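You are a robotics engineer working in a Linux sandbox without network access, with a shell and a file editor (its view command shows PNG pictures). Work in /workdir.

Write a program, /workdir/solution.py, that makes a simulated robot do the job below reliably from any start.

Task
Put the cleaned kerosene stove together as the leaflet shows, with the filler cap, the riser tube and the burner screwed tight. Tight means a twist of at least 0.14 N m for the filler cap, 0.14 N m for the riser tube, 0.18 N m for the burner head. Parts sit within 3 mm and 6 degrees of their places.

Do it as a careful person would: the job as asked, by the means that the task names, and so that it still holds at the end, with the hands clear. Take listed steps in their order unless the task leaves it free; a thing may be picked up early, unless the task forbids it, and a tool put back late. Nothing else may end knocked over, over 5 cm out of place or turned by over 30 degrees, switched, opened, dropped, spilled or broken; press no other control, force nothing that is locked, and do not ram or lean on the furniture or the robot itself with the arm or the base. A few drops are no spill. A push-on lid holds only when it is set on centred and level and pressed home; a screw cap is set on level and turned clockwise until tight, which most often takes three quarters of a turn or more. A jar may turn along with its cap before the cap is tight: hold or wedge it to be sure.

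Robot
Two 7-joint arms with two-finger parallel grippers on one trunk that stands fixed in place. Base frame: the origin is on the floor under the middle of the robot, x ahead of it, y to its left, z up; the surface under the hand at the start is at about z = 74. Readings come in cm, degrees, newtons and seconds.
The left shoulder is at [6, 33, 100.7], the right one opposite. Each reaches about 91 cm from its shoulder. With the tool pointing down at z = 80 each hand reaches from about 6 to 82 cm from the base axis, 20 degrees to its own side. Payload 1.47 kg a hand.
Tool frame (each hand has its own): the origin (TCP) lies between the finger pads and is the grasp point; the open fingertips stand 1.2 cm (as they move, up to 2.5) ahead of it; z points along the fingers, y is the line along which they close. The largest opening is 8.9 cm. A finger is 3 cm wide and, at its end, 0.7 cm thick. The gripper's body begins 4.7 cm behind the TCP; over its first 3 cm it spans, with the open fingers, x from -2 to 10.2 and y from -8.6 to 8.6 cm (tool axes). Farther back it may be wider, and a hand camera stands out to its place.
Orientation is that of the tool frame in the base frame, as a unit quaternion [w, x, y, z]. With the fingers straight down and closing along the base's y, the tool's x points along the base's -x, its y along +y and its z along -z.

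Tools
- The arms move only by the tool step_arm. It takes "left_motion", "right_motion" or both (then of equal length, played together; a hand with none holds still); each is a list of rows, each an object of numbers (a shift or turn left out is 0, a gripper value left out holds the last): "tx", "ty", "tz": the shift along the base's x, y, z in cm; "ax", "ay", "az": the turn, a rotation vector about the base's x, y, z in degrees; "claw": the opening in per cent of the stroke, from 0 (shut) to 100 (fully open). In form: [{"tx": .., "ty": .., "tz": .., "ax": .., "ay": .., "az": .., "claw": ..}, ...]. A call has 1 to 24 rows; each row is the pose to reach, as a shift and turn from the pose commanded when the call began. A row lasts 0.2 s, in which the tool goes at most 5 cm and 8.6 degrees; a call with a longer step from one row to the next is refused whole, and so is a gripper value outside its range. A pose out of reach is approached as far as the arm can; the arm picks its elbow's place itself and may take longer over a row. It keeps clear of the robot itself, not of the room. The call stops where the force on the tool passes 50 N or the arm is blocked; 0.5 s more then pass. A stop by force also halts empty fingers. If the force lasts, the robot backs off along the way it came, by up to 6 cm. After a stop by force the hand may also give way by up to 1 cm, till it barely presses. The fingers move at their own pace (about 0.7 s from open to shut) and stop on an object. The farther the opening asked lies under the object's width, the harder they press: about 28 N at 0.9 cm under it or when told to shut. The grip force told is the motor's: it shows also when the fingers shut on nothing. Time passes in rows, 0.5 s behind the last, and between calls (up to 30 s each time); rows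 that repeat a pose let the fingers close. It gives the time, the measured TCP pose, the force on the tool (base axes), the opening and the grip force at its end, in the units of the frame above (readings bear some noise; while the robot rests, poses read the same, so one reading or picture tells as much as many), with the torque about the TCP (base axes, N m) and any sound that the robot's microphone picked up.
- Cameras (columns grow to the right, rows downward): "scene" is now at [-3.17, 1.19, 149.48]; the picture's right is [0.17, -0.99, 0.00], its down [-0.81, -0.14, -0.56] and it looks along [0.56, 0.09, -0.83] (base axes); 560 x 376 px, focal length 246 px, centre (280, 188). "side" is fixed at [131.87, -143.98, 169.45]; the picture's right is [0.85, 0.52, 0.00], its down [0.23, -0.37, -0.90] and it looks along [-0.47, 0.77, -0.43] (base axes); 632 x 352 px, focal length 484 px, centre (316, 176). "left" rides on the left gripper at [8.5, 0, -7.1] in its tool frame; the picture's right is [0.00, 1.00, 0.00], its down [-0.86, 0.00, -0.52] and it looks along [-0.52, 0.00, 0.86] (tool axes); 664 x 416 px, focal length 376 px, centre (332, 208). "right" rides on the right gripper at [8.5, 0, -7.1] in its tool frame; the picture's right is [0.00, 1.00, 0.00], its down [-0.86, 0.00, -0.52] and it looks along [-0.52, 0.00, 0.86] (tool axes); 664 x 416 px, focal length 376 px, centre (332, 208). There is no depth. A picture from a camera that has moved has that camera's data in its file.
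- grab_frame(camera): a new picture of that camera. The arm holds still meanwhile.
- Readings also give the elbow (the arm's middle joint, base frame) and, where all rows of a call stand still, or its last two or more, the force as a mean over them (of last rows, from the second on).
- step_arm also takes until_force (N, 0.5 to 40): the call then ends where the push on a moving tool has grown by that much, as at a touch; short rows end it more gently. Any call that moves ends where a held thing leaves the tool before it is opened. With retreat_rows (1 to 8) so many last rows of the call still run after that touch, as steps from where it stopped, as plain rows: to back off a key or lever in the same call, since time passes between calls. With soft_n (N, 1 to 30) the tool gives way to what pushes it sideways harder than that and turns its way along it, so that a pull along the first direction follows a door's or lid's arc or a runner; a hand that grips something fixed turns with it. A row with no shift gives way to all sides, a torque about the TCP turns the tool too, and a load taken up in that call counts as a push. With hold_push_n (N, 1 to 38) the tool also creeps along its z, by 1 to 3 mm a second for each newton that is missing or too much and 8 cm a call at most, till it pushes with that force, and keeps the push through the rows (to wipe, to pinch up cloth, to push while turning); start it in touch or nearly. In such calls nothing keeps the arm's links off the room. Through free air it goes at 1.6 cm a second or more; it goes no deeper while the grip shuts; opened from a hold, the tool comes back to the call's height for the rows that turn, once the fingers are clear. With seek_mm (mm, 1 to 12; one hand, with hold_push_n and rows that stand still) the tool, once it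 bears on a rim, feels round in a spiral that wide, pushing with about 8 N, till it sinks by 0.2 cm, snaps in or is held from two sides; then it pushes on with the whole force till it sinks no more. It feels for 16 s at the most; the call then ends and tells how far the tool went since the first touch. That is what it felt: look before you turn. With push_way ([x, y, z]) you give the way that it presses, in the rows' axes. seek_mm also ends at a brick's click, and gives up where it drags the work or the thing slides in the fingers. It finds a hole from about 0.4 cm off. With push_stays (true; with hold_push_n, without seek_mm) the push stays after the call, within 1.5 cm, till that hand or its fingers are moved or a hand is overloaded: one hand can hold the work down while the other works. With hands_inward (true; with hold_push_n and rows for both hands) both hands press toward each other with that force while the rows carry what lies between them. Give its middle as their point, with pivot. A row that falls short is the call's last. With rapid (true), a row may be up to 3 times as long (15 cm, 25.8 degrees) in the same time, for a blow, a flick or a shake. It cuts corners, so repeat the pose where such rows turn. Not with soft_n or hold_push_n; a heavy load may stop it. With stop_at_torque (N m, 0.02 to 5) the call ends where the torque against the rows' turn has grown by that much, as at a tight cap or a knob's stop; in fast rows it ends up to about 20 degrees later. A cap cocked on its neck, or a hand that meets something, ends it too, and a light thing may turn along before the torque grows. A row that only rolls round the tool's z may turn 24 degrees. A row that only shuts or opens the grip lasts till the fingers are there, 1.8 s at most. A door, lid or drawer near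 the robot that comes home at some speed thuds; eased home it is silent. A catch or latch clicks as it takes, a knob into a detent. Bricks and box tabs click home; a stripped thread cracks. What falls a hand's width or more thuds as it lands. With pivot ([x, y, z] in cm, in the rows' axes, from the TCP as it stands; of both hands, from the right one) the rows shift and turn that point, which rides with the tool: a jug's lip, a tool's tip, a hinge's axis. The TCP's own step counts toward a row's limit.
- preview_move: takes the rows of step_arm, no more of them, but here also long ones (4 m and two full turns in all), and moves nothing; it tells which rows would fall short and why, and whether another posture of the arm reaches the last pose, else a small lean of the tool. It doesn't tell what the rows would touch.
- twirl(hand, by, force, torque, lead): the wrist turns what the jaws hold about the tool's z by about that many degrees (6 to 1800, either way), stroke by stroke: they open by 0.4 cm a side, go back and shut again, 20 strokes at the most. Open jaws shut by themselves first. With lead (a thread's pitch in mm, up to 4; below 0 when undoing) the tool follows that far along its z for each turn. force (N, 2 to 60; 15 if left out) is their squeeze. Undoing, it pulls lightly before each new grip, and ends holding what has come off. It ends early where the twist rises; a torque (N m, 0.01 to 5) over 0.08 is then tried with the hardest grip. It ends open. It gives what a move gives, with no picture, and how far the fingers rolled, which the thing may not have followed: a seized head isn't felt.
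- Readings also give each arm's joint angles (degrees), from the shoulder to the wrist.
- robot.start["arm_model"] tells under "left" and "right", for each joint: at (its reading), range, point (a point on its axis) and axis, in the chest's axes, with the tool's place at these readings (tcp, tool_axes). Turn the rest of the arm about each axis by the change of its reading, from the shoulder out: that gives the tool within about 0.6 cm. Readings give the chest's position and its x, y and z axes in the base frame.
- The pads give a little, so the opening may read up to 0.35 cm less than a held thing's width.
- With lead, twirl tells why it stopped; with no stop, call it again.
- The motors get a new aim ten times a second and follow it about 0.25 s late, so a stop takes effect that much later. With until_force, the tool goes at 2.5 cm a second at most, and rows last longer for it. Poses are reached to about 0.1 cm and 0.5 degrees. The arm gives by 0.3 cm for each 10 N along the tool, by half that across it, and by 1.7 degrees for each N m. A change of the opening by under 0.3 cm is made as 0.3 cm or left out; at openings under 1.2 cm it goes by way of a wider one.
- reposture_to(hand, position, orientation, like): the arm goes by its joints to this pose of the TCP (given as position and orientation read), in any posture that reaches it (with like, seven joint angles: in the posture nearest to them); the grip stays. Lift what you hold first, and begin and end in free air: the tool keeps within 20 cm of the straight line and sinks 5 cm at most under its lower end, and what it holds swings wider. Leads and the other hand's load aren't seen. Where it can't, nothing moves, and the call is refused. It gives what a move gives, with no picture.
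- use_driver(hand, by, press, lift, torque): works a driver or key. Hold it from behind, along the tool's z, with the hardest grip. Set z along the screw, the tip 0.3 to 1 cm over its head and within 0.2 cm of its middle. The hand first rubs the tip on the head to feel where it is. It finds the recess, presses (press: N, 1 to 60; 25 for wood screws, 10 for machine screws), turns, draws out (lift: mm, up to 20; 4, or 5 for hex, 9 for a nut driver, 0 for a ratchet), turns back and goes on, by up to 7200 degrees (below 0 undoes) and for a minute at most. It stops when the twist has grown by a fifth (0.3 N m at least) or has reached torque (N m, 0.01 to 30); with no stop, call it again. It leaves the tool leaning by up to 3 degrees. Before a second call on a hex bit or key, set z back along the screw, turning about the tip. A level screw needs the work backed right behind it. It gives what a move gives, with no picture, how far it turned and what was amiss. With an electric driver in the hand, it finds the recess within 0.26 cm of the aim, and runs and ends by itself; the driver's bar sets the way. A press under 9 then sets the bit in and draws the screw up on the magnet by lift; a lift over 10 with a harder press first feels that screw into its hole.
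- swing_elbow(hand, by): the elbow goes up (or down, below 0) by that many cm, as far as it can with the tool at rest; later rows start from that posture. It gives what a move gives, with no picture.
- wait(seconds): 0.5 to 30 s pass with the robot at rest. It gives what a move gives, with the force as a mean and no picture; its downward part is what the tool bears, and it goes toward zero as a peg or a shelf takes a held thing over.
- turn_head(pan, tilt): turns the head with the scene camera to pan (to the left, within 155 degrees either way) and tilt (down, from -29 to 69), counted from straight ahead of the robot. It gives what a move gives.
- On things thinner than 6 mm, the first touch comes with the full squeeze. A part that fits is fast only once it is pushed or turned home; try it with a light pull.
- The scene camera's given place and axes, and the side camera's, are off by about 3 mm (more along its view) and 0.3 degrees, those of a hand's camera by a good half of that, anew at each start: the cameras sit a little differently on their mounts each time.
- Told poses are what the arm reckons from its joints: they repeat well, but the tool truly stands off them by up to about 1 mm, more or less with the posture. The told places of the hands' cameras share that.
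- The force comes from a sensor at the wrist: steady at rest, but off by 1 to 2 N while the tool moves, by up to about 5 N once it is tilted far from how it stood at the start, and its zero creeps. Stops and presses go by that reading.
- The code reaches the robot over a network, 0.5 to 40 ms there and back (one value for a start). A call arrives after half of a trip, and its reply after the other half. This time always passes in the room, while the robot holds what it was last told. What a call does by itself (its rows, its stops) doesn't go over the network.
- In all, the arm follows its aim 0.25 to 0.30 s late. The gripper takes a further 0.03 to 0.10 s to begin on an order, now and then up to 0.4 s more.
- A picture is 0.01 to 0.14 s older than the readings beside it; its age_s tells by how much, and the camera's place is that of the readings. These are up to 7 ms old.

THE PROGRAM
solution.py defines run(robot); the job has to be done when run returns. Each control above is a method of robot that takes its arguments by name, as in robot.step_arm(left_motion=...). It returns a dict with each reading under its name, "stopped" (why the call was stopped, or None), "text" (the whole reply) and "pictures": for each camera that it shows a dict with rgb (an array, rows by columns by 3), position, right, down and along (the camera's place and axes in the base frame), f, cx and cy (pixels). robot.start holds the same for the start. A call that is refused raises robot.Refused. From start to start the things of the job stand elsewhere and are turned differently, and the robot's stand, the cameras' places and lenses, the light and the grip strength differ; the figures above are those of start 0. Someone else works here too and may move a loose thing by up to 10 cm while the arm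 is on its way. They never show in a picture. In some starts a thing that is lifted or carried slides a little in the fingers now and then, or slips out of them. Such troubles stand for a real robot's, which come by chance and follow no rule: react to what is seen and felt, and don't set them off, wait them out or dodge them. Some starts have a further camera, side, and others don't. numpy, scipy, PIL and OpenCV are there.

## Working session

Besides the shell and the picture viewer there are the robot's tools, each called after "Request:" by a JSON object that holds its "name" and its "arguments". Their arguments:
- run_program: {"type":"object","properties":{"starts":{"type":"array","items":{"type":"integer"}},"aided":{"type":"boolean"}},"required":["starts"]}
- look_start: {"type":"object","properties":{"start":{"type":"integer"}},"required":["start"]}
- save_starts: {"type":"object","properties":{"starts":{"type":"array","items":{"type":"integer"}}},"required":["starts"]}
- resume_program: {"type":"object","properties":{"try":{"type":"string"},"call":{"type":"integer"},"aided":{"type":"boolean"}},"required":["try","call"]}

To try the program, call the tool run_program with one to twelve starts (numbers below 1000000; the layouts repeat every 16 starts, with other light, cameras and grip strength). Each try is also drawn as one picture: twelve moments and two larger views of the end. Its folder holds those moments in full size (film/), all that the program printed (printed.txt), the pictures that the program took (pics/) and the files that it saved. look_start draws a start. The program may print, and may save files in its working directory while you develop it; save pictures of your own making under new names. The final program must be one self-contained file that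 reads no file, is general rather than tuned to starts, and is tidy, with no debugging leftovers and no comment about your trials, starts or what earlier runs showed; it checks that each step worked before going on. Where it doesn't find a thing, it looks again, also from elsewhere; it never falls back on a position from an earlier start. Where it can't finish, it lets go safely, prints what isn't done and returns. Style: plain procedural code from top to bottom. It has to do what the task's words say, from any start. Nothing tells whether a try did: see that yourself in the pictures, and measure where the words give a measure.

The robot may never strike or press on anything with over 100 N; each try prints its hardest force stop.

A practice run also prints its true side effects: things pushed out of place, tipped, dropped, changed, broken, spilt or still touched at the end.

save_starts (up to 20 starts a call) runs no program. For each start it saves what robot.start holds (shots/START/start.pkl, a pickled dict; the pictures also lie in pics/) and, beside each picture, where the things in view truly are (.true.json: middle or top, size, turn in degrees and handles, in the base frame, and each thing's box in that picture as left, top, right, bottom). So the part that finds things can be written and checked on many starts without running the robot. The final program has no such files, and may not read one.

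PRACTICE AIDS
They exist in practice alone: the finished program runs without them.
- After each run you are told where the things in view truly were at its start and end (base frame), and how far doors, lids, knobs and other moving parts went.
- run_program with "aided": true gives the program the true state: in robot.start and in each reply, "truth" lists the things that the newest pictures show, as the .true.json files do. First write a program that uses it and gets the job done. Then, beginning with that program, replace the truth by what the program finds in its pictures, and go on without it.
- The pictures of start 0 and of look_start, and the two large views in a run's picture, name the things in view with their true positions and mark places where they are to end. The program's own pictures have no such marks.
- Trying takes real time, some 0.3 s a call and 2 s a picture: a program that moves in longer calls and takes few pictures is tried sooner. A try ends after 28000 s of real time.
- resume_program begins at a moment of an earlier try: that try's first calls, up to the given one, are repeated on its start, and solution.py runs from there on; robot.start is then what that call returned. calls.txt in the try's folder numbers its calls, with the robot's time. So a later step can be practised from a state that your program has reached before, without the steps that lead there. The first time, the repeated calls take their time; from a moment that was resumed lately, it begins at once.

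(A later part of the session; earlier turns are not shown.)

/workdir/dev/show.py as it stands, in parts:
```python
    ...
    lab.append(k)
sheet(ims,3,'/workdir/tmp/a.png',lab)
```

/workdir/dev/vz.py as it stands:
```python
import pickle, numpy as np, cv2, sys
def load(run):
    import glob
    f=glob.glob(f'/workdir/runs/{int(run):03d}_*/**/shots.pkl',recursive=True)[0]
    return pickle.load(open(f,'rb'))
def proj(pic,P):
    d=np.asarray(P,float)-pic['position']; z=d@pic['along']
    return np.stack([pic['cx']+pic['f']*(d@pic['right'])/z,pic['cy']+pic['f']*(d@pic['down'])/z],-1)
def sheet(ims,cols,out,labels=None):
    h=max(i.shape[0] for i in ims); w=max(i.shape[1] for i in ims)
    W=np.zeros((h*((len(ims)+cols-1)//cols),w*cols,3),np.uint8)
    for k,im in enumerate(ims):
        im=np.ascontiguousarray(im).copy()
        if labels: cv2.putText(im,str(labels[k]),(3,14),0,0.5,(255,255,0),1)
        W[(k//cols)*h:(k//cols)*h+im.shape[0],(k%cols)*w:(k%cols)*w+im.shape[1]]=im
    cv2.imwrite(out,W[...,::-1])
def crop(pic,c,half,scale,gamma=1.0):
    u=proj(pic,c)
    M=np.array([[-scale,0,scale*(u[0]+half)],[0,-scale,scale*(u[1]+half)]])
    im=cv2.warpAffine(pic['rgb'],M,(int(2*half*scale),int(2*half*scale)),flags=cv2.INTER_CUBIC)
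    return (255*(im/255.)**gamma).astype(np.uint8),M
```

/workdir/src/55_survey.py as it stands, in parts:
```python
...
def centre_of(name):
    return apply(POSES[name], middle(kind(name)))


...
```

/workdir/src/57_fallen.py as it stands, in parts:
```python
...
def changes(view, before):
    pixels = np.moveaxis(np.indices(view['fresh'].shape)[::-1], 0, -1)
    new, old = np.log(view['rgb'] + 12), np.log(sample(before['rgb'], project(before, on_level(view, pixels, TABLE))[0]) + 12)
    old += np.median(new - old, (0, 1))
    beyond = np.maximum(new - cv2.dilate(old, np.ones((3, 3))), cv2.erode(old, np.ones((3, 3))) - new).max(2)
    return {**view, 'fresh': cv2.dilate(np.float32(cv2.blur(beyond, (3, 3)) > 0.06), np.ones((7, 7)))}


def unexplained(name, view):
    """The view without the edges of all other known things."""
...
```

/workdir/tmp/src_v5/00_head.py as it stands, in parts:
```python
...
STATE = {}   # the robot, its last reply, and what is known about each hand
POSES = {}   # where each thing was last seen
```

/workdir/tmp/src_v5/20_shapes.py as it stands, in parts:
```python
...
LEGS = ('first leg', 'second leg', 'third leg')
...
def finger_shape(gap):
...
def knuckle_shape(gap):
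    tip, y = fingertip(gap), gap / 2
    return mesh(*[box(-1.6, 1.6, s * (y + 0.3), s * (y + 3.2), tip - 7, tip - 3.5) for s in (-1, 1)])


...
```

Request:
{"name": "run_program", "arguments": {"starts": [48,49,50,52,53,55,56,61], "aided": true}}

```text
start 48: the program ran to its end; ended at 1641 s after 876 calls; force stops 0; side effects: none; picture: runs/027_start48/film.png
truly, at the start (base frame, cm): stove tank middle [49.3, 11.9, 79.4], turned 89.0 degrees; spirit cup middle [32.8, -14.8, 75.4], turned -91.0 degrees; flame ring middle [41.4, -7.4, 75.7], turned -91.0 degrees; flame cap middle [40.3, -15.9, 75.9], turned -91.0 degrees; pump plunger middle [60.0, 46.7, 77.6], turned -107.0 degrees; stove leg middle [35.8, 32.6, 84.3], turned -85.0 degrees; stove leg middle [41.3, 33.0, 84.3], turned -85.0 degrees; stove leg middle [46.8, 33.5, 84.3], turned -85.0 degrees; pan ring middle [53.3, -15.1, 76.1], turned -91.0 degrees; filler cap middle [38.5, -20.6, 75.6], turned -174.0 degrees; riser tube middle [32.1, -26.6, 76.1], turned 3.0 degrees; burner head middle [32.9, -6.3, 77.2], turned -91.0 degrees; leg rack middle [44.1, 35.3, 75.9], turned -85.0 degrees; burner parts board middle [45.8, -15.0, 74.8], turned -91.0 degrees; yellow school t-shirt middle [77.9, 27.0, 77.5], its own corners (two of the hem, then the upper outer ends) [[69.8, 27.5, 74.2], [77.4, 29.3, 74.1], [79.5, 17.2, 74.1], [71.8, 34.3, 74.3]], the middle of its top edge [87.1, 21.7, 74.2], 17% lying open
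truly, at the end (base frame, cm): stove tank middle [49.2, 11.9, 79.4], turned 89.0 degrees; spirit cup middle [49.3, 12.0, 86.4], turned -10.0 degrees; flame ring middle [49.3, 11.9, 90.5], turned -74.0 degrees; flame cap middle [49.2, 11.9, 91.4], turned -61.0 degrees; pump plunger middle [58.2, 11.8, 83.7], turned -120.0 degrees; stove leg middle [52.7, 5.4, 85.1], turned -61.0 degrees; stove leg middle [41.4, 17.3, 78.1], turned -119.0 degrees; stove leg middle [66.7, 18.1, 74.2], turned -111.0 degrees; pan ring middle [53.3, -15.1, 76.1], turned -91.0 degrees; filler cap middle [46.3, 17.1, 82.2], turned -158.0 degrees; riser tube middle [49.2, 11.9, 84.8], turned -167.0 degrees; burner head middle [49.2, 11.9, 88.6], turned -64.0 degrees
Trouble: the filler cap slipped out of the fingers.
Trouble: the pump plunger slipped out of the fingers.
Trouble: the right hand did not get through.
Trouble: the right hand did not get through.
Trouble: the spirit cup slipped out of the fingers.
Trouble: the first leg slipped out of the fingers.
Trouble: there is no way to take the first leg.
Trouble: there is no way to take the first leg.
Trouble: there is no way to take the first leg.
Trouble: there is no way to take the first leg.
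Trouble: the second leg slipped out of the fingers.
Trouble: the second leg does not sit in its place.
Trouble: there is no way to take the second leg.
Trouble: there is no way to take the second leg.
Trouble: there is no way to take the second leg.
Trouble: the third leg slipped out of the fingers.
The stove is put together.

start 49: the program ran to its end; ended at 1744 s after 895 calls; force stops 0; side effects: none; picture: runs/027_start49/film.png
truly, at the start (base frame, cm): stove tank middle [43.2, 1.7, 79.4], turned 2.0 degrees; spirit cup middle [34.4, -26.3, 75.4], turned -64.0 degrees; flame ring middle [42.0, -17.5, 75.7], turned -90.0 degrees; flame cap middle [41.0, -26.0, 75.9], turned -90.0 degrees; pump plunger middle [32.7, 32.9, 77.6], turned -111.0 degrees; stove leg middle [44.6, 23.9, 84.3], turned -76.0 degrees; stove leg middle [50.0, 25.2, 84.3], turned -76.0 degrees; stove leg middle [55.3, 26.5, 84.3], turned -76.0 degrees; pan ring middle [54.0, -25.0, 76.1], turned -90.0 degrees; filler cap middle [41.0, -34.0, 75.6], turned -90.0 degrees; riser tube middle [34.2, -42.7, 75.2], turned 67.0 degrees; burner head middle [33.4, -14.2, 77.2], turned 45.0 degrees; burner parts board middle [46.5, -25.0, 74.8], turned -90.0 degrees; leg rack middle [52.4, 27.9, 75.9], turned -76.0 degrees
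truly, at the end (base frame, cm): stove tank middle [43.1, 1.7, 79.4], turned 2.0 degrees; spirit cup middle [43.1, 1.7, 86.4], turned -33.0 degrees; flame ring middle [43.1, 1.7, 90.5], turned -5.0 degrees; flame cap middle [43.0, 1.6, 91.4], turned -44.0 degrees; pump plunger middle [-2.8, 19.6, 5.7], turned -47.0 degrees; stove leg middle [36.6, -2.4, 85.2], turned -148.0 degrees; stove leg middle [42.7, 9.2, 85.2], turned 92.0 degrees; stove leg middle [49.7, -1.9, 85.2], turned -28.0 degrees; pan ring middle [42.6, 1.6, 93.8], turned -69.0 degrees; filler cap middle [48.1, 4.9, 82.2], turned -50.0 degrees; riser tube middle [43.1, 1.7, 84.8], turned 56.0 degrees; burner head middle [43.1, 1.7, 88.6], turned 59.0 degrees
Trouble: the filler cap slipped out of the fingers.
Trouble: the pump plunger slipped out of the fingers.
Trouble: the pump plunger slipped out of the fingers.
Trouble: the left hand did not get through.
Trouble: the left hand did not get through.
Trouble: the left hand did not get through.
Trouble: the spirit cup slipped out of the fingers.
Trouble: the burner head slipped out of the fingers.
Trouble: the flame ring slipped out of the fingers.
Trouble: the fingers missed the flame ring.
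Trouble: the pan ring slipped out of the fingers.
Trouble: there is no way to take the pan ring.
Trouble: there is no way to take the pan ring.
Trouble: there is no way to take the pan ring.
Trouble: there is no way to take the pan ring.
The stove is put together.

start 50: the program ran to its end; ended at 1577 s after 769 calls; force stops 0; side effects: none; picture: runs/027_start50/film.png
truly, at the start (base frame, cm): stove tank middle [47.4, 9.6, 79.4], turned -101.0 degrees; spirit cup middle [33.5, -20.0, 75.4], turned -90.0 degrees; flame ring middle [46.3, -6.6, 75.5], turned -74.0 degrees; flame cap middle [40.3, -22.9, 75.9], turned 136.0 degrees; pump plunger middle [42.2, 36.2, 78.4], turned 59.0 degrees; stove leg middle [37.5, 29.7, 84.3], turned -84.0 degrees; stove leg middle [43.0, 30.3, 84.3], turned -84.0 degrees; stove leg middle [48.4, 30.8, 84.3], turned -84.0 degrees; pan ring middle [54.0, -20.0, 76.1], turned -90.0 degrees; filler cap middle [41.0, -29.0, 75.6], turned -90.0 degrees; riser tube middle [33.5, -28.5, 77.1], turned -90.0 degrees; burner head middle [37.7, -11.4, 77.2], turned 28.0 degrees; burner parts board middle [46.5, -20.0, 74.8], turned -90.0 degrees; leg rack middle [45.7, 32.6, 75.9], turned -84.0 degrees; stove leaflet middle [78.0, -24.0, 87.3], turned -102.0 degrees
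truly, at the end (base frame, cm): stove tank middle [47.6, 9.4, 79.4], turned -101.0 degrees; spirit cup middle [47.6, 9.5, 86.4], turned -89.0 degrees; flame ring middle [39.0, -25.5, 75.7], turned 150.0 degrees; flame cap middle [39.3, -25.1, 75.9], turned 145.0 degrees; pump plunger middle [38.7, 11.2, 83.7], turned -76.0 degrees; stove leg middle [37.0, 21.5, 84.4], turned -65.0 degrees; stove leg middle [54.8, 8.0, 85.1], turned -11.0 degrees; stove leg middle [46.8, 26.6, 84.3], turned -65.0 degrees; pan ring middle [54.0, -20.0, 76.1], turned -90.0 degrees; filler cap middle [49.5, 3.8, 82.2], turned -54.0 degrees; riser tube middle [47.5, 9.5, 84.8], turned -46.0 degrees; burner head middle [47.5, 9.5, 88.6], turned 21.0 degrees
Trouble: the spirit cup slipped out of the fingers.
Trouble: the flame ring slipped out of the fingers.
Trouble: neither hand can look at the flame ring.
Trouble: neither hand can look at the flame ring.
Trouble: neither hand can look at the flame ring.
Trouble: neither hand can look at the flame ring.
Trouble: there is no way to take the flame cap.
Trouble: there is no way to take the flame cap.
Trouble: there is no way to take the flame cap.
Trouble: the fingers missed the flame cap.
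Trouble: the fingers missed the flame cap.
Trouble: the first leg slipped out of the fingers.
Trouble: the first leg is no longer where it was seen.
Trouble: there is no way to take the first leg.
Trouble: there is no way to take the first leg.
Trouble: there is no way to take the first leg.
Trouble: the third leg slipped out of the fingers.
Trouble: there is no way to take the third leg.
Trouble: there is no way to take the third leg.
Trouble: there is no way to take the third leg.
Trouble: there is no way to take the third leg.
The stove is put together.

start 52: the program ran to its end; ended at 2650 s after 1336 calls; force stops 0; side effects: ks pump on the floor; picture: runs/027_start52/film.png
truly, at the start (base frame, cm): stove tank middle [44.4, 15.1, 79.4], turned -94.0 degrees; spirit cup middle [27.5, -13.6, 75.4], turned -91.0 degrees; flame ring middle [36.1, -6.3, 75.7], turned -91.0 degrees; flame cap middle [33.4, -13.8, 75.9], turned -84.0 degrees; pump plunger middle [41.3, 46.7, 77.6], turned 177.0 degrees; stove leg middle [34.4, 34.9, 84.3], turned -90.0 degrees; stove leg middle [39.9, 34.8, 84.3], turned -90.0 degrees; stove leg middle [45.3, 34.8, 84.3], turned -90.0 degrees; pan ring middle [48.0, -14.0, 76.1], turned -91.0 degrees; filler cap middle [34.8, -22.7, 75.6], turned -91.0 degrees; riser tube middle [27.6, -20.6, 76.1], turned -174.0 degrees; burner head middle [29.0, -2.4, 77.2], turned -15.0 degrees; burner parts board middle [40.5, -13.8, 74.8], turned -91.0 degrees; leg rack middle [42.9, 36.8, 75.9], turned -90.0 degrees
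truly, at the end (base frame, cm): stove tank middle [44.3, 15.1, 79.4], turned -94.0 degrees; spirit cup middle [44.3, 15.1, 86.4], turned -126.0 degrees; flame ring middle [44.3, 15.1, 90.5], turned -54.0 degrees; flame cap middle [44.2, 15.1, 91.4], turned 30.0 degrees; stove leg middle [55.8, 31.5, 74.2], turned -7.0 degrees; stove leg middle [36.1, 34.0, 84.3], turned -93.0 degrees; stove leg middle [41.3, 33.8, 84.3], turned -93.0 degrees; pan ring middle [48.0, -14.0, 76.1], turned -91.0 degrees; filler cap middle [46.9, 9.8, 82.2], turned -46.0 degrees; burner head middle [44.2, 15.1, 88.6], turned -36.0 degrees; leg rack middle [39.2, 35.8, 75.9], turned -93.0 degrees
Trouble: the pump plunger slipped out of the fingers.
Trouble: the pump plunger was not found.
Trouble: the pump plunger was not found.
Trouble: the pump plunger was not found.
Trouble: the pump plunger was not found.
Trouble: the spirit cup slipped out of the fingers.
Trouble: the burner head slipped out of the fingers.
Trouble: the flame cap slipped out of the fingers.
Trouble: there is no way to take the flame cap.
Trouble: the first leg slipped out of the fingers.
Trouble: there is no way to take the first leg.
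Trouble: there is no way to take the first leg.
Trouble: there is no way to take the first leg.
Trouble: there is no way to take the first leg.
Trouble: the second leg slipped out of the fingers.
Trouble: there is no way to take the second leg.
Trouble: there is no way to take the second leg.
Trouble: there is no way to take the second leg.
Trouble: there is no way to take the second leg.
Trouble: the third leg slipped out of the fingers.
Trouble: there is no way to take the third leg.
Trouble: there is no way to take the third leg.
Trouble: there is no way to take the third leg.
Trouble: there is no way to take the third leg.
The stove is put together.

start 53: the program ran to its end; ended at 1337 s after 632 calls; force stops 0; side effects: none; picture: runs/027_start53/film.png
truly, at the start (base frame, cm): stove tank middle [51.7, 13.3, 79.4], turned -64.0 degrees; spirit cup middle [41.7, -13.7, 75.4], turned -136.0 degrees; flame ring middle [52.0, -7.5, 75.7], turned -90.0 degrees; flame cap middle [51.0, -16.0, 75.9], turned -90.0 degrees; pump plunger middle [70.2, 38.4, 77.6], turned 160.0 degrees; stove leg middle [47.1, 35.4, 84.3], turned -90.0 degrees; stove leg middle [52.6, 35.4, 84.3], turned -90.0 degrees; stove leg middle [58.1, 35.4, 84.3], turned -90.0 degrees; pan ring middle [64.0, -15.0, 76.1], turned -90.0 degrees; filler cap middle [51.0, -24.0, 75.6], turned -90.0 degrees; riser tube middle [40.9, -22.5, 76.1], turned -127.0 degrees; burner head middle [40.7, -4.7, 77.2], turned -32.0 degrees; leg rack middle [55.6, 37.4, 75.9], turned -90.0 degrees; burner parts board middle [56.5, -15.0, 74.8], turned -90.0 degrees
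truly, at the end (base frame, cm): stove tank middle [51.6, 13.3, 79.4], turned -64.0 degrees; spirit cup middle [51.6, 13.2, 86.4], turned -132.0 degrees; flame ring middle [51.6, 13.2, 90.5], turned -84.0 degrees; flame cap middle [51.5, 13.2, 91.4], turned -60.0 degrees; pump plunger middle [43.4, 9.4, 83.7], turned 58.0 degrees; stove leg middle [52.3, 25.1, 74.2], turned -90.0 degrees; stove leg middle [60.7, 7.1, 74.7], turned 92.0 degrees; stove leg middle [51.0, 5.9, 85.1], turned -94.0 degrees; pan ring middle [64.0, -15.0, 76.1], turned -90.0 degrees; filler cap middle [57.5, -6.6, 75.6], turned 87.0 degrees; burner head middle [51.5, 13.3, 88.6], turned -30.0 degrees
Trouble: the filler cap slipped out of the fingers.
Trouble: there is no way to take the filler cap.
Trouble: there is no way to take the filler cap.
Trouble: there is no way to take the filler cap.
Trouble: there is no way to take the filler cap.
Trouble: the pump plunger slipped out of the fingers.
Trouble: the second leg slipped out of the fingers.
Trouble: the second leg was not found.
Trouble: there is no way to take the second leg.
Trouble: there is no way to take the second leg.
Trouble: there is no way to take the second leg.
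Trouble: the third leg slipped out of the fingers.
Trouble: there is no way to take the third leg.
Trouble: there is no way to take the third leg.
Trouble: there is no way to take the third leg.
Trouble: there is no way to take the third leg.
The stove is put together.

start 55: the program ran to its end; ended at 2070 s after 1060 calls; force stops 0; side effects: none; picture: runs/027_start55/film.png
truly, at the start (base frame, cm): stove tank middle [58.4, 12.7, 79.4], turned 13.0 degrees; spirit cup middle [43.5, -15.0, 75.4], turned -90.0 degrees; flame ring middle [52.0, -7.5, 75.7], turned -90.0 degrees; flame cap middle [50.9, -18.4, 75.9], turned -28.0 degrees; pump plunger middle [59.7, 42.4, 78.4], turned 118.0 degrees; stove leg middle [48.2, 35.6, 84.3], turned -91.0 degrees; stove leg middle [53.7, 35.5, 84.3], turned -91.0 degrees; stove leg middle [59.2, 35.5, 84.3], turned -91.0 degrees; pan ring middle [64.0, -15.0, 76.1], turned -90.0 degrees; filler cap middle [52.1, -25.7, 75.6], turned -5.0 degrees; riser tube middle [47.0, -26.2, 76.1], turned -24.0 degrees; burner head middle [43.5, -6.5, 77.2], turned -90.0 degrees; burner parts board middle [56.5, -15.0, 74.8], turned -90.0 degrees
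truly, at the end (base frame, cm): stove tank middle [57.4, 13.5, 79.4], turned 13.0 degrees; spirit cup middle [57.4, 13.5, 86.4], turned 66.0 degrees; flame ring middle [57.5, 13.4, 90.5], turned -4.0 degrees; flame cap middle [57.4, 13.5, 91.4], turned -18.0 degrees; pump plunger middle [59.4, 4.7, 83.7], turned 32.0 degrees; stove leg middle [52.0, 8.5, 85.1], turned -137.0 degrees; stove leg middle [55.8, 20.7, 85.1], turned 103.0 degrees; stove leg middle [59.1, 35.6, 84.3], turned -91.0 degrees; pan ring middle [64.0, -15.0, 76.1], turned -90.0 degrees; filler cap middle [61.9, 17.5, 82.2], turned -105.0 degrees; riser tube middle [57.4, 13.5, 84.8], turned -164.0 degrees; burner head middle [57.4, 13.5, 88.6], turned 156.0 degrees
Trouble: the filler cap slipped out of the fingers.
Trouble: the pump plunger slipped out of the fingers.
Trouble: the left hand did not get through.
Trouble: the left hand did not get through.
Trouble: the left hand did not get through.
Trouble: the riser tube slipped out of the fingers.
Trouble: the fingers missed the spirit cup.
Trouble: the spirit cup slipped out of the fingers.
Trouble: the burner head slipped out of the fingers.
Trouble: the flame ring slipped out of the fingers.
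Trouble: the first leg slipped out of the fingers.
Trouble: the first leg was not found.
Trouble: the fingers missed the first leg.
Trouble: the fingers missed the first leg.
Trouble: there is no way to take the first leg.
The stove is put together.

start 56: the program ran to its end; ended at 1351 s after 712 calls; force stops 0; side effects: none; picture: runs/027_start56/film.png
truly, at the start (base frame, cm): stove tank middle [47.5, 14.3, 79.4], turned -102.0 degrees; spirit cup middle [32.5, -16.0, 75.4], turned 77.0 degrees; flame ring middle [42.0, -7.5, 75.7], turned -90.0 degrees; flame cap middle [39.1, -17.5, 75.9], turned 88.0 degrees; pump plunger middle [57.4, 48.2, 77.6], turned -157.0 degrees; stove leg middle [40.1, 34.9, 84.3], turned -91.0 degrees; stove leg middle [45.6, 34.7, 84.3], turned -91.0 degrees; stove leg middle [51.1, 34.6, 84.3], turned -91.0 degrees; pan ring middle [54.0, -15.0, 76.1], turned -90.0 degrees; filler cap middle [40.2, -22.9, 75.6], turned -123.0 degrees; riser tube middle [33.5, -23.5, 77.1], turned -90.0 degrees; burner head middle [30.6, -6.6, 77.2], turned 73.0 degrees; leg rack middle [48.7, 36.7, 75.9], turned -91.0 degrees; burner parts board middle [46.5, -15.0, 74.8], turned -90.0 degrees; yellow school t-shirt middle [77.9, 27.0, 77.5], its own corners (two of the hem, then the upper outer ends) [[69.8, 27.5, 74.2], [77.4, 29.3, 74.1], [79.5, 17.2, 74.1], [71.8, 34.3, 74.3]], the middle of its top edge [87.1, 21.7, 74.2], 17% lying open
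truly, at the end (base frame, cm): stove tank middle [47.5, 14.2, 79.4], turned -101.0 degrees; spirit cup middle [47.6, 14.2, 86.4], turned 177.0 degrees; flame ring middle [47.5, 14.2, 90.5], turned -87.0 degrees; flame cap middle [47.4, 14.2, 91.4], turned 132.0 degrees; pump plunger middle [38.7, 16.0, 83.7], turned 174.0 degrees; stove leg middle [45.1, 21.2, 85.1], turned 109.0 degrees; stove leg middle [62.7, 20.4, 74.7], turned 164.0 degrees; stove leg middle [45.3, 34.9, 77.9], turned -172.0 degrees; pan ring middle [54.0, -15.0, 76.1], turned -90.0 degrees; filler cap middle [49.4, 8.5, 82.2], turned -117.0 degrees; riser tube middle [47.5, 14.2, 84.8], turned -75.0 degrees; burner head middle [47.5, 14.2, 88.6], turned 86.0 degrees
Trouble: the riser tube slipped out of the fingers.
Trouble: the spirit cup slipped out of the fingers.
Trouble: the flame ring is no longer where it was seen.
Trouble: the first leg slipped out of the fingers.
Trouble: the fingers missed the first leg.
Trouble: the fingers missed the first leg.
Trouble: the fingers missed the first leg.
Trouble: the fingers missed the first leg.
Trouble: the second leg slipped out of the fingers.
Trouble: there is no way to take the second leg.
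Trouble: there is no way to take the second leg.
Trouble: there is no way to take the second leg.
Trouble: there is no way to take the second leg.
The stove is put together.

start 61: the program ran to its end; ended at 1678 s after 810 calls; force stops 0; side effects: none; picture: runs/027_start61/film.png
truly, at the start (base frame, cm): stove tank middle [45.1, 1.4, 79.4], turned -90.0 degrees; spirit cup middle [27.3, -24.1, 75.4], turned -91.0 degrees; flame ring middle [36.0, -16.8, 75.7], turned -91.0 degrees; flame cap middle [34.8, -25.2, 75.9], turned -91.0 degrees; pump plunger middle [36.9, 33.5, 78.4], turned 85.0 degrees; stove leg middle [30.9, 25.9, 84.3], turned -106.0 degrees; stove leg middle [36.2, 24.4, 84.3], turned -106.0 degrees; stove leg middle [41.4, 22.8, 84.3], turned -106.0 degrees; pan ring middle [47.8, -24.5, 76.1], turned -91.0 degrees; filler cap middle [33.4, -31.3, 75.6], turned -156.0 degrees; riser tube middle [27.2, -32.6, 77.1], turned -91.0 degrees; burner head middle [30.4, -3.6, 76.5], turned -106.0 degrees; burner parts board middle [40.3, -24.4, 74.8], turned -91.0 degrees; leg rack middle [39.6, 25.5, 75.9], turned -106.0 degrees; stove leaflet middle [73.0, -29.0, 87.3], turned -102.0 degrees
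truly, at the end (base frame, cm): stove tank middle [45.2, 1.2, 79.4], turned -91.0 degrees; spirit cup middle [45.1, 1.2, 86.4], turned -65.0 degrees; flame ring middle [45.2, 1.2, 90.5], turned -113.0 degrees; flame cap middle [45.1, 1.2, 91.4], turned -78.0 degrees; pump plunger middle [36.1, 1.4, 83.7], turned -109.0 degrees; stove leg middle [41.5, 7.7, 85.1], turned 119.0 degrees; stove leg middle [52.7, 1.0, 85.2], turned -1.0 degrees; stove leg middle [29.0, 17.0, 74.8], turned 35.0 degrees; pan ring middle [47.8, -24.5, 76.1], turned -91.0 degrees; filler cap middle [48.0, -4.0, 82.2], turned -149.0 degrees; riser tube middle [45.1, 1.2, 84.8], turned -57.0 degrees; burner head middle [45.1, 1.2, 88.6], turned 41.0 degrees
Trouble: the riser tube is no longer where it was seen.
Trouble: the spirit cup slipped out of the fingers.
Trouble: the burner head slipped out of the fingers.
Trouble: the flame ring slipped out of the fingers.
Trouble: the flame cap slipped out of the fingers.
Trouble: there is no way to take the flame cap.
Trouble: there is no way to take the flame cap.
Trouble: the first leg slipped out of the fingers.
Trouble: there is no way to take the first leg.
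Trouble: there is no way to take the first leg.
Trouble: there is no way to take the first leg.
Trouble: there is no way to take the first leg.
The stove is put together.
```

```bash
cd /workdir; for d in runs/027_*; do echo "## $d"; grep -h "^DROP \|^LOCATED\|^FAILED\|Traceback" $d/log.txt | awk '/^LOCATED/{ if ($0==p) next} {p=$0; print}' | sed 's/  */ /g; s/^DROP/\nD/; s/^LOCATED [a-z]* [a-z]*/ ->/; s/^FAILED [a-z]* [a-z]*/ FAIL/' | tr -d '\n' | sed 's/D /\n /g' | cut -c1-330; echo; done
```

```text
## runs/027_start48

 filler cap lift [ 38.45 -20.5 81.67] -> [ 38.49 -20.55 75.69] 1 true [([38.5, -20.6, 75.6], 0, 0.1)]
 pump plunger hover [62.36 11.8 88.91] -> [63.99 13.38 75.27] 89 true [([64.0, 13.3, 75.1], 88, 0.2)]
 spirit cup hover [49.1 11.77 92.86] -> [49.15 11.96 86.51] 0 true [([49.2, 11.9, 86.4], 0, 0.1)]
 first leg hover [54.95 18.64 93.79] -> [66.67 18.24 74.49] 91 true [([66.7, 18.1, 74.2], 90, 0.3)] FAIL there is no way to take the first leg
 second leg carry [41.82 19.93 95.75] -> [47.87 24.11 74.9 ] 86 true [([47.9, 24.0, 74.8], 86, 0.2)] FAIL there is no way to take the second leg
 third leg hover [51.97 3.64 93.75] -> [43.37 1.16 74.28] 90 true [([43.4, 1.1, 74.2], 90, 0.1), ([41.4, 17.3, 78.1], 61, 16.7)]

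## runs/027_start49

 filler cap carry [ 50.45 -11.68 85.45] -> [ 48.7 -11.23 75.45] 86 true [([48.7, -11.1, 75.4], 87, 0.1)]
 pump plunger lift [32.65 32.82 83.66] -> [29.33 34.56 75.22] 88 true [([29.4, 34.7, 75.1], 88, 0.2)] -> [14.96 29.8 78.83] 51 true [([-2.8, 19.6, 5.7], 88, 75.9)] FAIL the left hand did not get through
 spirit cup lift [ 34.29 -26.35 81.4 ] -> [ 34.39 -26.35 75.43] 1 true [([34.4, -26.3, 75.4], 0, 0.1)]
 burner head lift [ 33.36 -14.3 83.25] -> [ 33.64 -14.42 77.28] 0 true [([33.6, -14.4, 77.2], 0, 0.1)]
 flame ring lift [ 41.77 -17.6 81.47] -> [ 41.95 -17.54 75.71] 0 true [([42.0, -17.5, 75.7], 0, 0.1)]
 pan ring hover [ 43.15 1.51 100.6 ] -> [42.56 1.47 93.94] 180 true [([42.6, 1.6, 93.8], 0, 0.2)] FAIL there is no way to take the pan ring

## runs/027_start50

 spirit cup lift [ 33.65 -20.03 81.48] -> [ 33.72 -20.13 75.41] 5 true [([33.5, -20.0, 75.4], 0, 0.3)]
 flame ring carry [47.29 1.85 93.88] -> [ 74.7 -48.9 76.39] 99 true [([39.9, -23.3, 75.7], 180, 43.2)] FAIL neither hand can look at the flame ring FAIL the fingers missed the flame cap -> [26.51 27.44 92.24] 115 true [([48.8, 30.7, 84.3], 2, 23.9)] FAIL there is no way to take the first leg
 third leg lift [37.53 29.78 90.36] -> [13.38 35.4 79.19] 124 true [([37.5, 29.8, 84.3], 3, 25.3), ([48.8, 30.8, 84.3], 3, 36.1)] FAIL there is no way to take the third leg

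## runs/027_start52

 pump plunger hover [31.08 15.87 88.93] -> [19.46 43.42 74.84] 85 true [([24.6, -6.7, 3.3], 137, 87.5)] -> [19.79 40.91 75.23] 81 true [([24.8, -6.3, 3.2], 134, 86.3)] -> [19.8 40.93 75.31] 81 true [([24.8, -6.1, 3.2], 134, 86.2)] -> [19.92 40.93 75.48] 82 true [([24.8, -6.0, 3.2], 134, 86.3)] -> [19.82 41.02 75.3 ] 85 true [([2
 spirit cup hover [44.32 15.1 92.81] -> [44.34 15.11 86.47] 1 true [([44.3, 15.1, 86.4], 0, 0.1)]
 burner head lift [29.07 -2.44 83.29] -> [29.09 -2.46 77.31] 0 true [([29.0, -2.4, 77.2], 0, 0.2)]
 flame cap hover [44.45 15.18 95.67] -> [19.47 35.88 75.42] 113 true [([44.3, 15.1, 91.4], 0, 36.1)] -> [44.33 15.08 91.27] 2 true [([44.3, 15.1, 91.4], 0, 0.1)]
 first leg lift [45.45 34.88 90.25] -> [18.41 28.23 75.19] 90 true [([45.4, 34.9, 84.3], 3, 29.3)] FAIL there is no way to take the first leg
 second leg lift [39.97 34.85 90.31] -> [25.15 36.7 79.94] 30 true [([39.9, 34.8, 84.3], 1, 15.5), ([45.4, 34.9, 84.3], 3, 20.8)] FAIL there is no way to take the second leg
 third leg hover [41.01 22. 93.7 ] -> [55.85 31.54 74.41] 89 true [([55.8, 31.5, 74.2], 90, 0.2), ([39.9, 34.8, 84.3], 1, 19.1), ([45.4, 34.9, 84.3], 3, 14.8)] FAIL there is no way to take the third leg

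## runs/027_start53

 filler cap hover [56.49 9.75 86.32] -> [57.38 -6.68 75.73] 1 true [([57.5, -6.6, 75.6], 0, 0.2)] FAIL there is no way to take the filler cap
 pump plunger hover [39.65 7.53 88.9 ] -> [40.47 23.22 75.41] 87 true [([40.5, 23.5, 75.1], 88, 0.4)]
 second leg hover [60.23 15.37 93.72] -> [63.08 3.04 74.84] 152 true [([60.7, 7.1, 74.7], 78, 4.7)] FAIL there is no way to take the second leg
 third leg hover [45.27 19.46 93.41] -> [62.15 3.67 77.14] 151 true [([52.3, 25.1, 74.2], 90, 23.8), ([60.7, 7.1, 74.7], 78, 4.5)] FAIL there is no way to take the third leg

## runs/027_start55

 filler cap carry [62.64 -8.95 85.6 ] -> [ 63.87 -16.3 75.63] 1 true [([63.9, -16.3, 75.6], 0, 0.0)]
 pump plunger hover [61.61 0.08 88.83] -> [66.47 -0.23 75.3 ] 92 true [([66.6, -0.3, 75.3], 93, 0.1)]
 riser tube hover [58.48 12.83 88.55] -> [83.71 21.16 75.67] 120 true [([58.3, 12.8, 85.2], 0, 28.4)] -> [58.34 12.75 85.25] 0 true [([58.3, 12.8, 85.2], 0, 0.1)]
 spirit cup lift [ 45.64 -23.48 81.44] -> [ 45.66 -23.55 75.49] 1 true [([45.6, -23.6, 75.4], 0, 0.1)]
 burner head hover [57.38 13.47 94.49] -> [44.29 18.82 76.1 ] 66 true [([44.4, 18.7, 76.1], 66, 0.2)]
 flame ring hover [57.34 13.46 96.67] -> [57.45 13.47 90.4 ] 0 true [([57.5, 13.4, 90.5], 0, 0.1)]
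 first leg lift [59.04 35.46 90.21] -> [17.23 28.25 73.47] 90 true [([59.2, 35.6, 84.3], 3, 44.0)] -> [17.92 33.8 74.45] 86 true [([59.2, 35.6, 84.3], 3, 42.5)] -> [17.77 36.35 74.27] 87 true [([59.2, 35.6, 84.3], 3, 42.6)] FAIL there is no way to take the first leg

## runs/027_start56

 riser tube lift [ 33.48 -23.45 83.23] -> [ 33.43 -23.52 77.21] 0 true [([33.5, -23.5, 77.1], 0, 0.1)]
 spirit cup hover [47.47 14.04 92.92] -> [47.54 14.23 86.5 ] 0 true [([47.6, 14.2, 86.4], 0, 0.1)]
 first leg carry [43.73 28.46 99.96] -> [44.76 35.69 77.52] 108 true [([44.9, 35.4, 77.7], 107, 0.4)] FAIL the fingers missed the first leg
 second leg carry [54.41 22.53 97.51] -> [62.96 22.21 75.3 ] 74 true [([62.7, 20.4, 74.7], 78, 1.9)] FAIL there is no way to take the second leg

## runs/027_start61

 spirit cup lift [ 27.52 -24.21 81.54] -> [ 27.44 -24.19 75.43] 1 true [([27.4, -24.1, 75.4], 0, 0.1)]
 burner head lift [30.22 -3.66 82.49] -> [31.93 -4.74 76.54] 179 true [([31.9, -4.7, 76.5], 180, 0.1)]
 flame ring carry [40.98 -9.25 92.37] -> [ 50.28 -23.1 76.35] 17 true [([50.3, -23.0, 76.4], 163, 0.1)]
 flame cap hover [45.19 1.15 95.68] -> [45.18 1.11 91.38] 8 true [([45.1, 1.2, 91.4], 0, 0.1)]
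 first leg carry [ 32.68 12.3 103.54] -> [29.07 16.92 74.9 ] 86 true [([29.0, 17.0, 74.8], 86, 0.1)] FAIL there is no way to take the first leg
```

```bash
cd /workdir
cat > dev/dl.py <<'E'
exec(open('/workdir/dev/data.py').read())
def log(*a): pass
def note(*a): pass
def unpack(v):
    v=dict(v); v['rgb']=cv2.imdecode(v['rgb'],1).astype(np.float32); v['cues']={}; v['fresh']=np.ones_like(v['rgb'][...,0])
    v['hiders']=[(finger_shape(v['gap']),v['tool']),(knuckle_shape(v['gap']),v['tool'])]; return v
class R_: pass
def load(f,pics=True):
    d=pickle.load(open(glob.glob('/workdir/runs/'+f)[0] if f[0]!='/' else f,'rb'))
    POSES.clear(); POSES.update(d['poses']); STATE.update(d['state']); r=R_(); r.start=d['start']; STATE['robot']=r
    name=d['name']; known=[centre_of(l) for l in LEGS if l!=name]
    ts=[t for t in d['truth'] if t['name']==('stove leg' if name in LEGS else name)]
    if name in LEGS: ts=sorted(ts,key=lambda t:-min(np.linalg.norm(k-t['centre']) for k in known))
    d['true']=ts[0] if ts else None
    if not pics: return d
    V=[unpack(v) for v in d['views']]; B=[unpack(v) for v in d['before']]; STATE['overview']=B
    return d,V,B
DROPS=sorted(glob.glob('/workdir/runs/027_*/drop*.pkl'))
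E
cat > tmp/t2.py <<'E'
exec(open('/workdir/dev/dl.py').read())
d,V,B=load(sys.argv[1]); ims=[]
for v,b in zip(V[2:],B):
    c=unexplained(d['name'],changes(v,b)); im=(255*(v['rgb']/255)**0.6); im[...,1]=np.maximum(im[...,1],c['fresh']*170)
    ims.append(cv2.resize(im.astype(np.uint8),(498,312),interpolation=cv2.INTER_AREA))
sheet(ims,3,'/workdir/tmp/a.png',[str(i) for i in range(8)])
E
export OMP_NUM_THREADS=1; ls runs/027_start55/drop*; python3 tmp/t2.py "$(ls /workdir/runs/027_start55/drop* | sed -n 8p)"
```

```text
runs/027_start55/drop0070.pkl
runs/027_start55/drop0209.pkl
runs/027_start55/drop0338.pkl
runs/027_start55/drop0372.pkl
runs/027_start55/drop0543.pkl
runs/027_start55/drop0613.pkl
runs/027_start55/drop0751.pkl
runs/027_start55/drop0846.pkl
runs/027_start55/drop0878.pkl
runs/027_start55/drop0910.pkl
```

View /workdir/tmp/a.png

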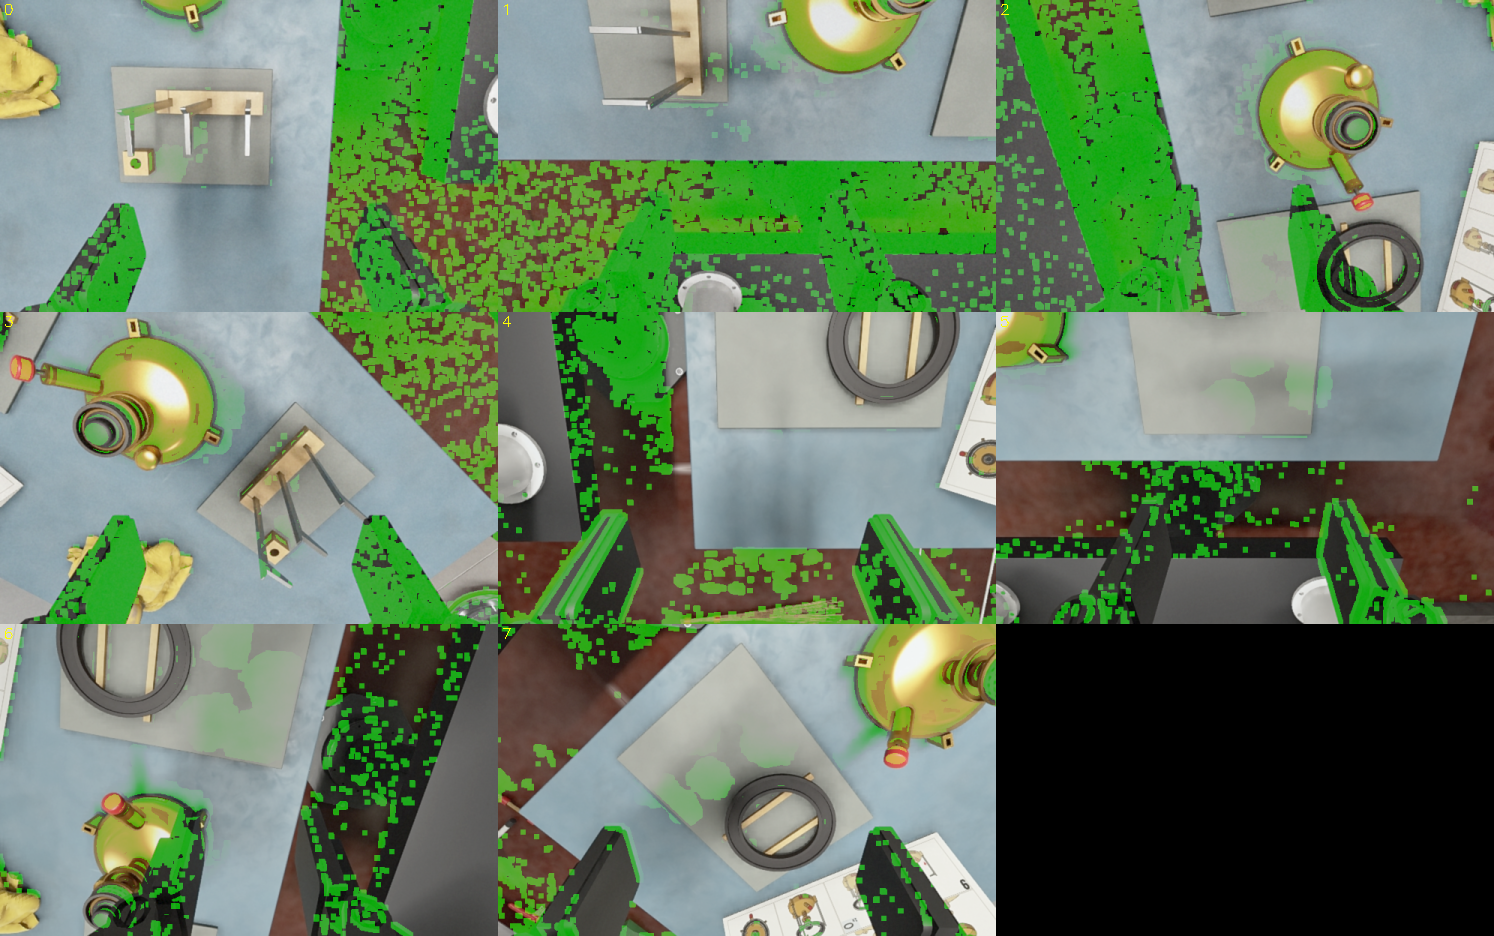

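```bash
cd /workdir && dev/L 027_start49 "DROP pump" | grep -v "guess" | cut -c1-200 | head -30; grep -n "held thing left" -B6 runs/027_start49/log.txt | cut -c1-170 | head -12; echo; dev/L 027_start48 "LOCATED pump" | cut -c1-300 | head -32
```

```text
197 DROP pump plunger lift [32.65 32.82 83.66]
198 TROUBLE the pump plunger slipped out of the fingers
228   seen tank 0.16 [43.06  1.71 79.44] tilt 0.0 -87.2
228 LOCATED pump plunger [29.33 34.56 75.22] 88 true [([29.4, 34.7, 75.1], 88, 0.2)]
235   seen pump plunger 0.55 [29.31 34.59 75.24] tilt 88.8 
235 plan left -0.07 2.38 4.4 tilt 15 lean 90 False
238   last look 0.68 [ 0.06  0.03 -0.13] 0.4
241 took pump plunger True 2.4 2.38 [ 0.08  0.01 -0.01]
243 repo l  p[28.49 31.51 84.56] f[ 0.2 -0.2 -0.1] m[0.   0.04 0.  ] g1.35/0 stopped (left hand): the held thing left the tool; the commanded pose is now the measured  [ -4. -29.   8. 164.   5.  57.  
243 TROUBLE the pump plunger slipped out of the fingers
244      TEXT ['heard: thud, thud']
273   seen tank 0.15 [43.06  1.71 79.44] tilt 0.0 -87.2
273 LOCATED pump plunger [14.96 29.8  78.83] 51 true [([-2.8, 19.6, 5.7], 88, 75.9)]
274    REFUSED reposture_to it found no way there; nothing moved
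274       from [ -43.  -40.   -2.  126.   -2.   94. -134.] to [ 23. -92.   1. 170.   6. 100. -65.] [15.  26.3 95.3] [-0.   -0.11 -0.99] left hand would fall short: row 1 (row
275    REFUSED reposture_to it found no way there; nothing moved
275       from [ -42.  -38.   -2.  120.   -2.   98. -134.] to [ 24. -88.   0. 165.   6. 101. -64.] [15.  26.3 98.3] [-0.   -0.11 -0.99] left hand would fall short: row 1 (row
276    REFUSED reposture_to it found no way there; nothing moved
276       from [ -41.  -36.   -3.  113.   -2.  103. -134.] to [ 25. -84.  -0. 159.   5. 103. -63.] [ 15.   26.3 101.3] [-0.   -0.11 -0.99] left hand would fall short: row 1 (
279 TROUBLE the left hand did not get through
279    REFUSED reposture_to it found no way there; nothing moved
279       from [ 42. -86.  -7. 160.  -2. 102. -50.] to [ 23. -94.   1. 170.   7. 105. -95.] [13.2 26.8 95.3] [-0.05 -0.09 -0.99] left hand would fall short: row 1 (row 1: the
280    REFUSED reposture_to it found no way there; nothing moved
280       from [ 42. -82.  -6. 154.  -1. 104. -49.] to [ 24. -89.   0. 164.   6. 106. -94.] [13.2 26.8 98.3] [-0.05 -0.09 -0.99] left hand would fall short: row 1 (row 1: the
281    REFUSED reposture_to it found no way there; nothing moved
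281       from [ 42. -78.  -6. 148.  -1. 106. -49.] to [ 26. -85.  -0. 158.   6. 107. -92.] [ 13.2  26.8 101.3] [-0.05 -0.09 -0.99] left hand would fall short: row 1 (row 1: 
282    REFUSED reposture_to it found no way there; nothing moved
282       from [ 43. -71.  -5. 136.   0. 111. -49.] to [ 27. -80.  -1. 150.   6. 110. -91.] [ 13.2  26.8 105.3] [-0.05 -0.09 -0.99] left hand would fall short: row 1 (row 1: 
285 TROUBLE the left hand did not get through
285    REFUSED reposture_to it found no way there; nothing moved
317-  last look 0.68 [ 0.06  0.03 -0.13] 0.4
318-239 step l  p[27.7  37.25 80.78] f[ 0.2 -0.5 -0.3] m[ 0.06  0.03 -0.03] g4.35/0 
319-240 step l {'until_force': 4} p[27.18 36.56 77.38] f[0.4 0.1 0.2] m[-0.02  0.05 -0.02] g4.35/0 
320-241 step l  p[27.18 36.57 77.38] f[0.4 0.3 0.1] m[-0.05  0.03 -0.01] g2.40/18 
321-took pump plunger True 2.4 2.38 [ 0.08  0.01 -0.01]
322-242 step l  p[27.16 36.58 83.4 ] f[ 0.4  0.1 -0.7] m[-0.02  0.06 -0.03] g2.40/19 
323:243 repo l  p[28.49 31.51 84.56] f[ 0.2 -0.2 -0.1] m[0.   0.04 0.  ] g1.35/0 stopped (left hand): the held thing left the tool; the commanded pose is now the measured

208 LOCATED pump plunger [63.99 13.38 75.27] 89 true [([64.0, 13.3, 75.1], 88, 0.2)]
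214   seen pump plunger 0.66 [64.   13.38 75.25] tilt 89.1 
214 plan left 0.02 2.38 4.4 tilt 1 lean 90 False
218   last look 0.61 [ 0.02  0.06 -0.06] 0.3
221 took pump plunger True 2.35 2.38 [-0.01  0.01 -0.01]
227 in hand 0.62 [-0.04  0.    0.06] [ 0.01  0.23 -0.31]
230 in hand 0.68 [-0.    0.    0.01] [-0.01  0.09 -0.01]
230   seen tank 0.28 [49.13 12.02 79.31] tilt 0.0 -0.9
235   lowered 0.21
237 == checkpoint put pump plunger call 237 t 469.1 20:35:28
242   seen tank 0.58 [49.12 12.05 79.48] tilt 0.0 -1.0
242 CHECK pump plunger 0.61 [-0.    0.01  0.  ] 0.5
242 == checkpoint done pump plunger call 242 t 476.1 20:35:37
247   seen riser tube 0.68 [ 32.45 -26.45  76.21] tilt 90.0 
247 plan right 0.12 2.64 4.6 tilt 35 lean 55 False
252   last look 0.81 [ 0.01  0.04 -0.11] 0.0
255 took riser tube True 2.65 2.64 [0.03 0.06 0.02]
259 in hand 0.75 [ 0.02 -0.01  0.03] [ 0.1  -0.66 -0.09]
260    REFUSED reposture_to it found no way there; nothing moved
260       from [ 50.  14.   2. 121. -99.  28. -59.] to [ 33.  14.   2. 117.  79.  40.  67.] [49.2 10.  95. ] [ 0.04  0.81 -0.58] every row is in reach
260    REFUSED reposture_to it found no way there; nothing moved
260       from [ 50.  14.   2. 121. -99.  28. -59.] to [ 33.  14.   2. 117.  79.  40.  67.] [49.2 10.  95. ] [ 0.04  0.81 -0.58] every row is in reach
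261    REFUSED reposture_to it found no way there; nothing moved
261       from [ 50.  10.   2. 121. -93.  28. -66.] to [ 63.  30. -22.  83.  12.  70. 167.] [48.2 10.7 94.4] [-0. -0. -1.] every row is in reach
262    REFUSED reposture_to it found no way there; nothing moved
262       from [ 49.   5.   3. 120. -81.  28. -79.] to [ 34.   6.   1. 113.  68.  44.  82.] [ 49.2  10.1 104. ] [ 0.04  0.81 -0.58] every row is in reach
262    REFUSED reposture_to it found no way there; nothing moved
262       from [ 49.   5.   3. 120. -81.  28. -79.] to [  33.    9.    3.  130.  -46.  -18. -146.] [48.2 10.7 98.9] [ 0.5   0.64 -0.58] every row is in reach
262    REFUSED reposture_to it found no way there; nothing moved
262       from [ 49.   5.   3. 120. -81.  28. -79.] to [ 61.  28. -21.  77.  10.  76. 168.] [48.2 10.7 98.9] [-0. -0. -1.] every row is in reach
262    REFUSED reposture_to it found no way there; nothing moved
262       from [ 49.   5.   3. 120. -81.  28. -79.] to [  33.    9.    3.  130.  -46.  -18. -146.] [48.2 10.7 98.9] [ 0.5   0.64 -0.58] every row is in reach
```

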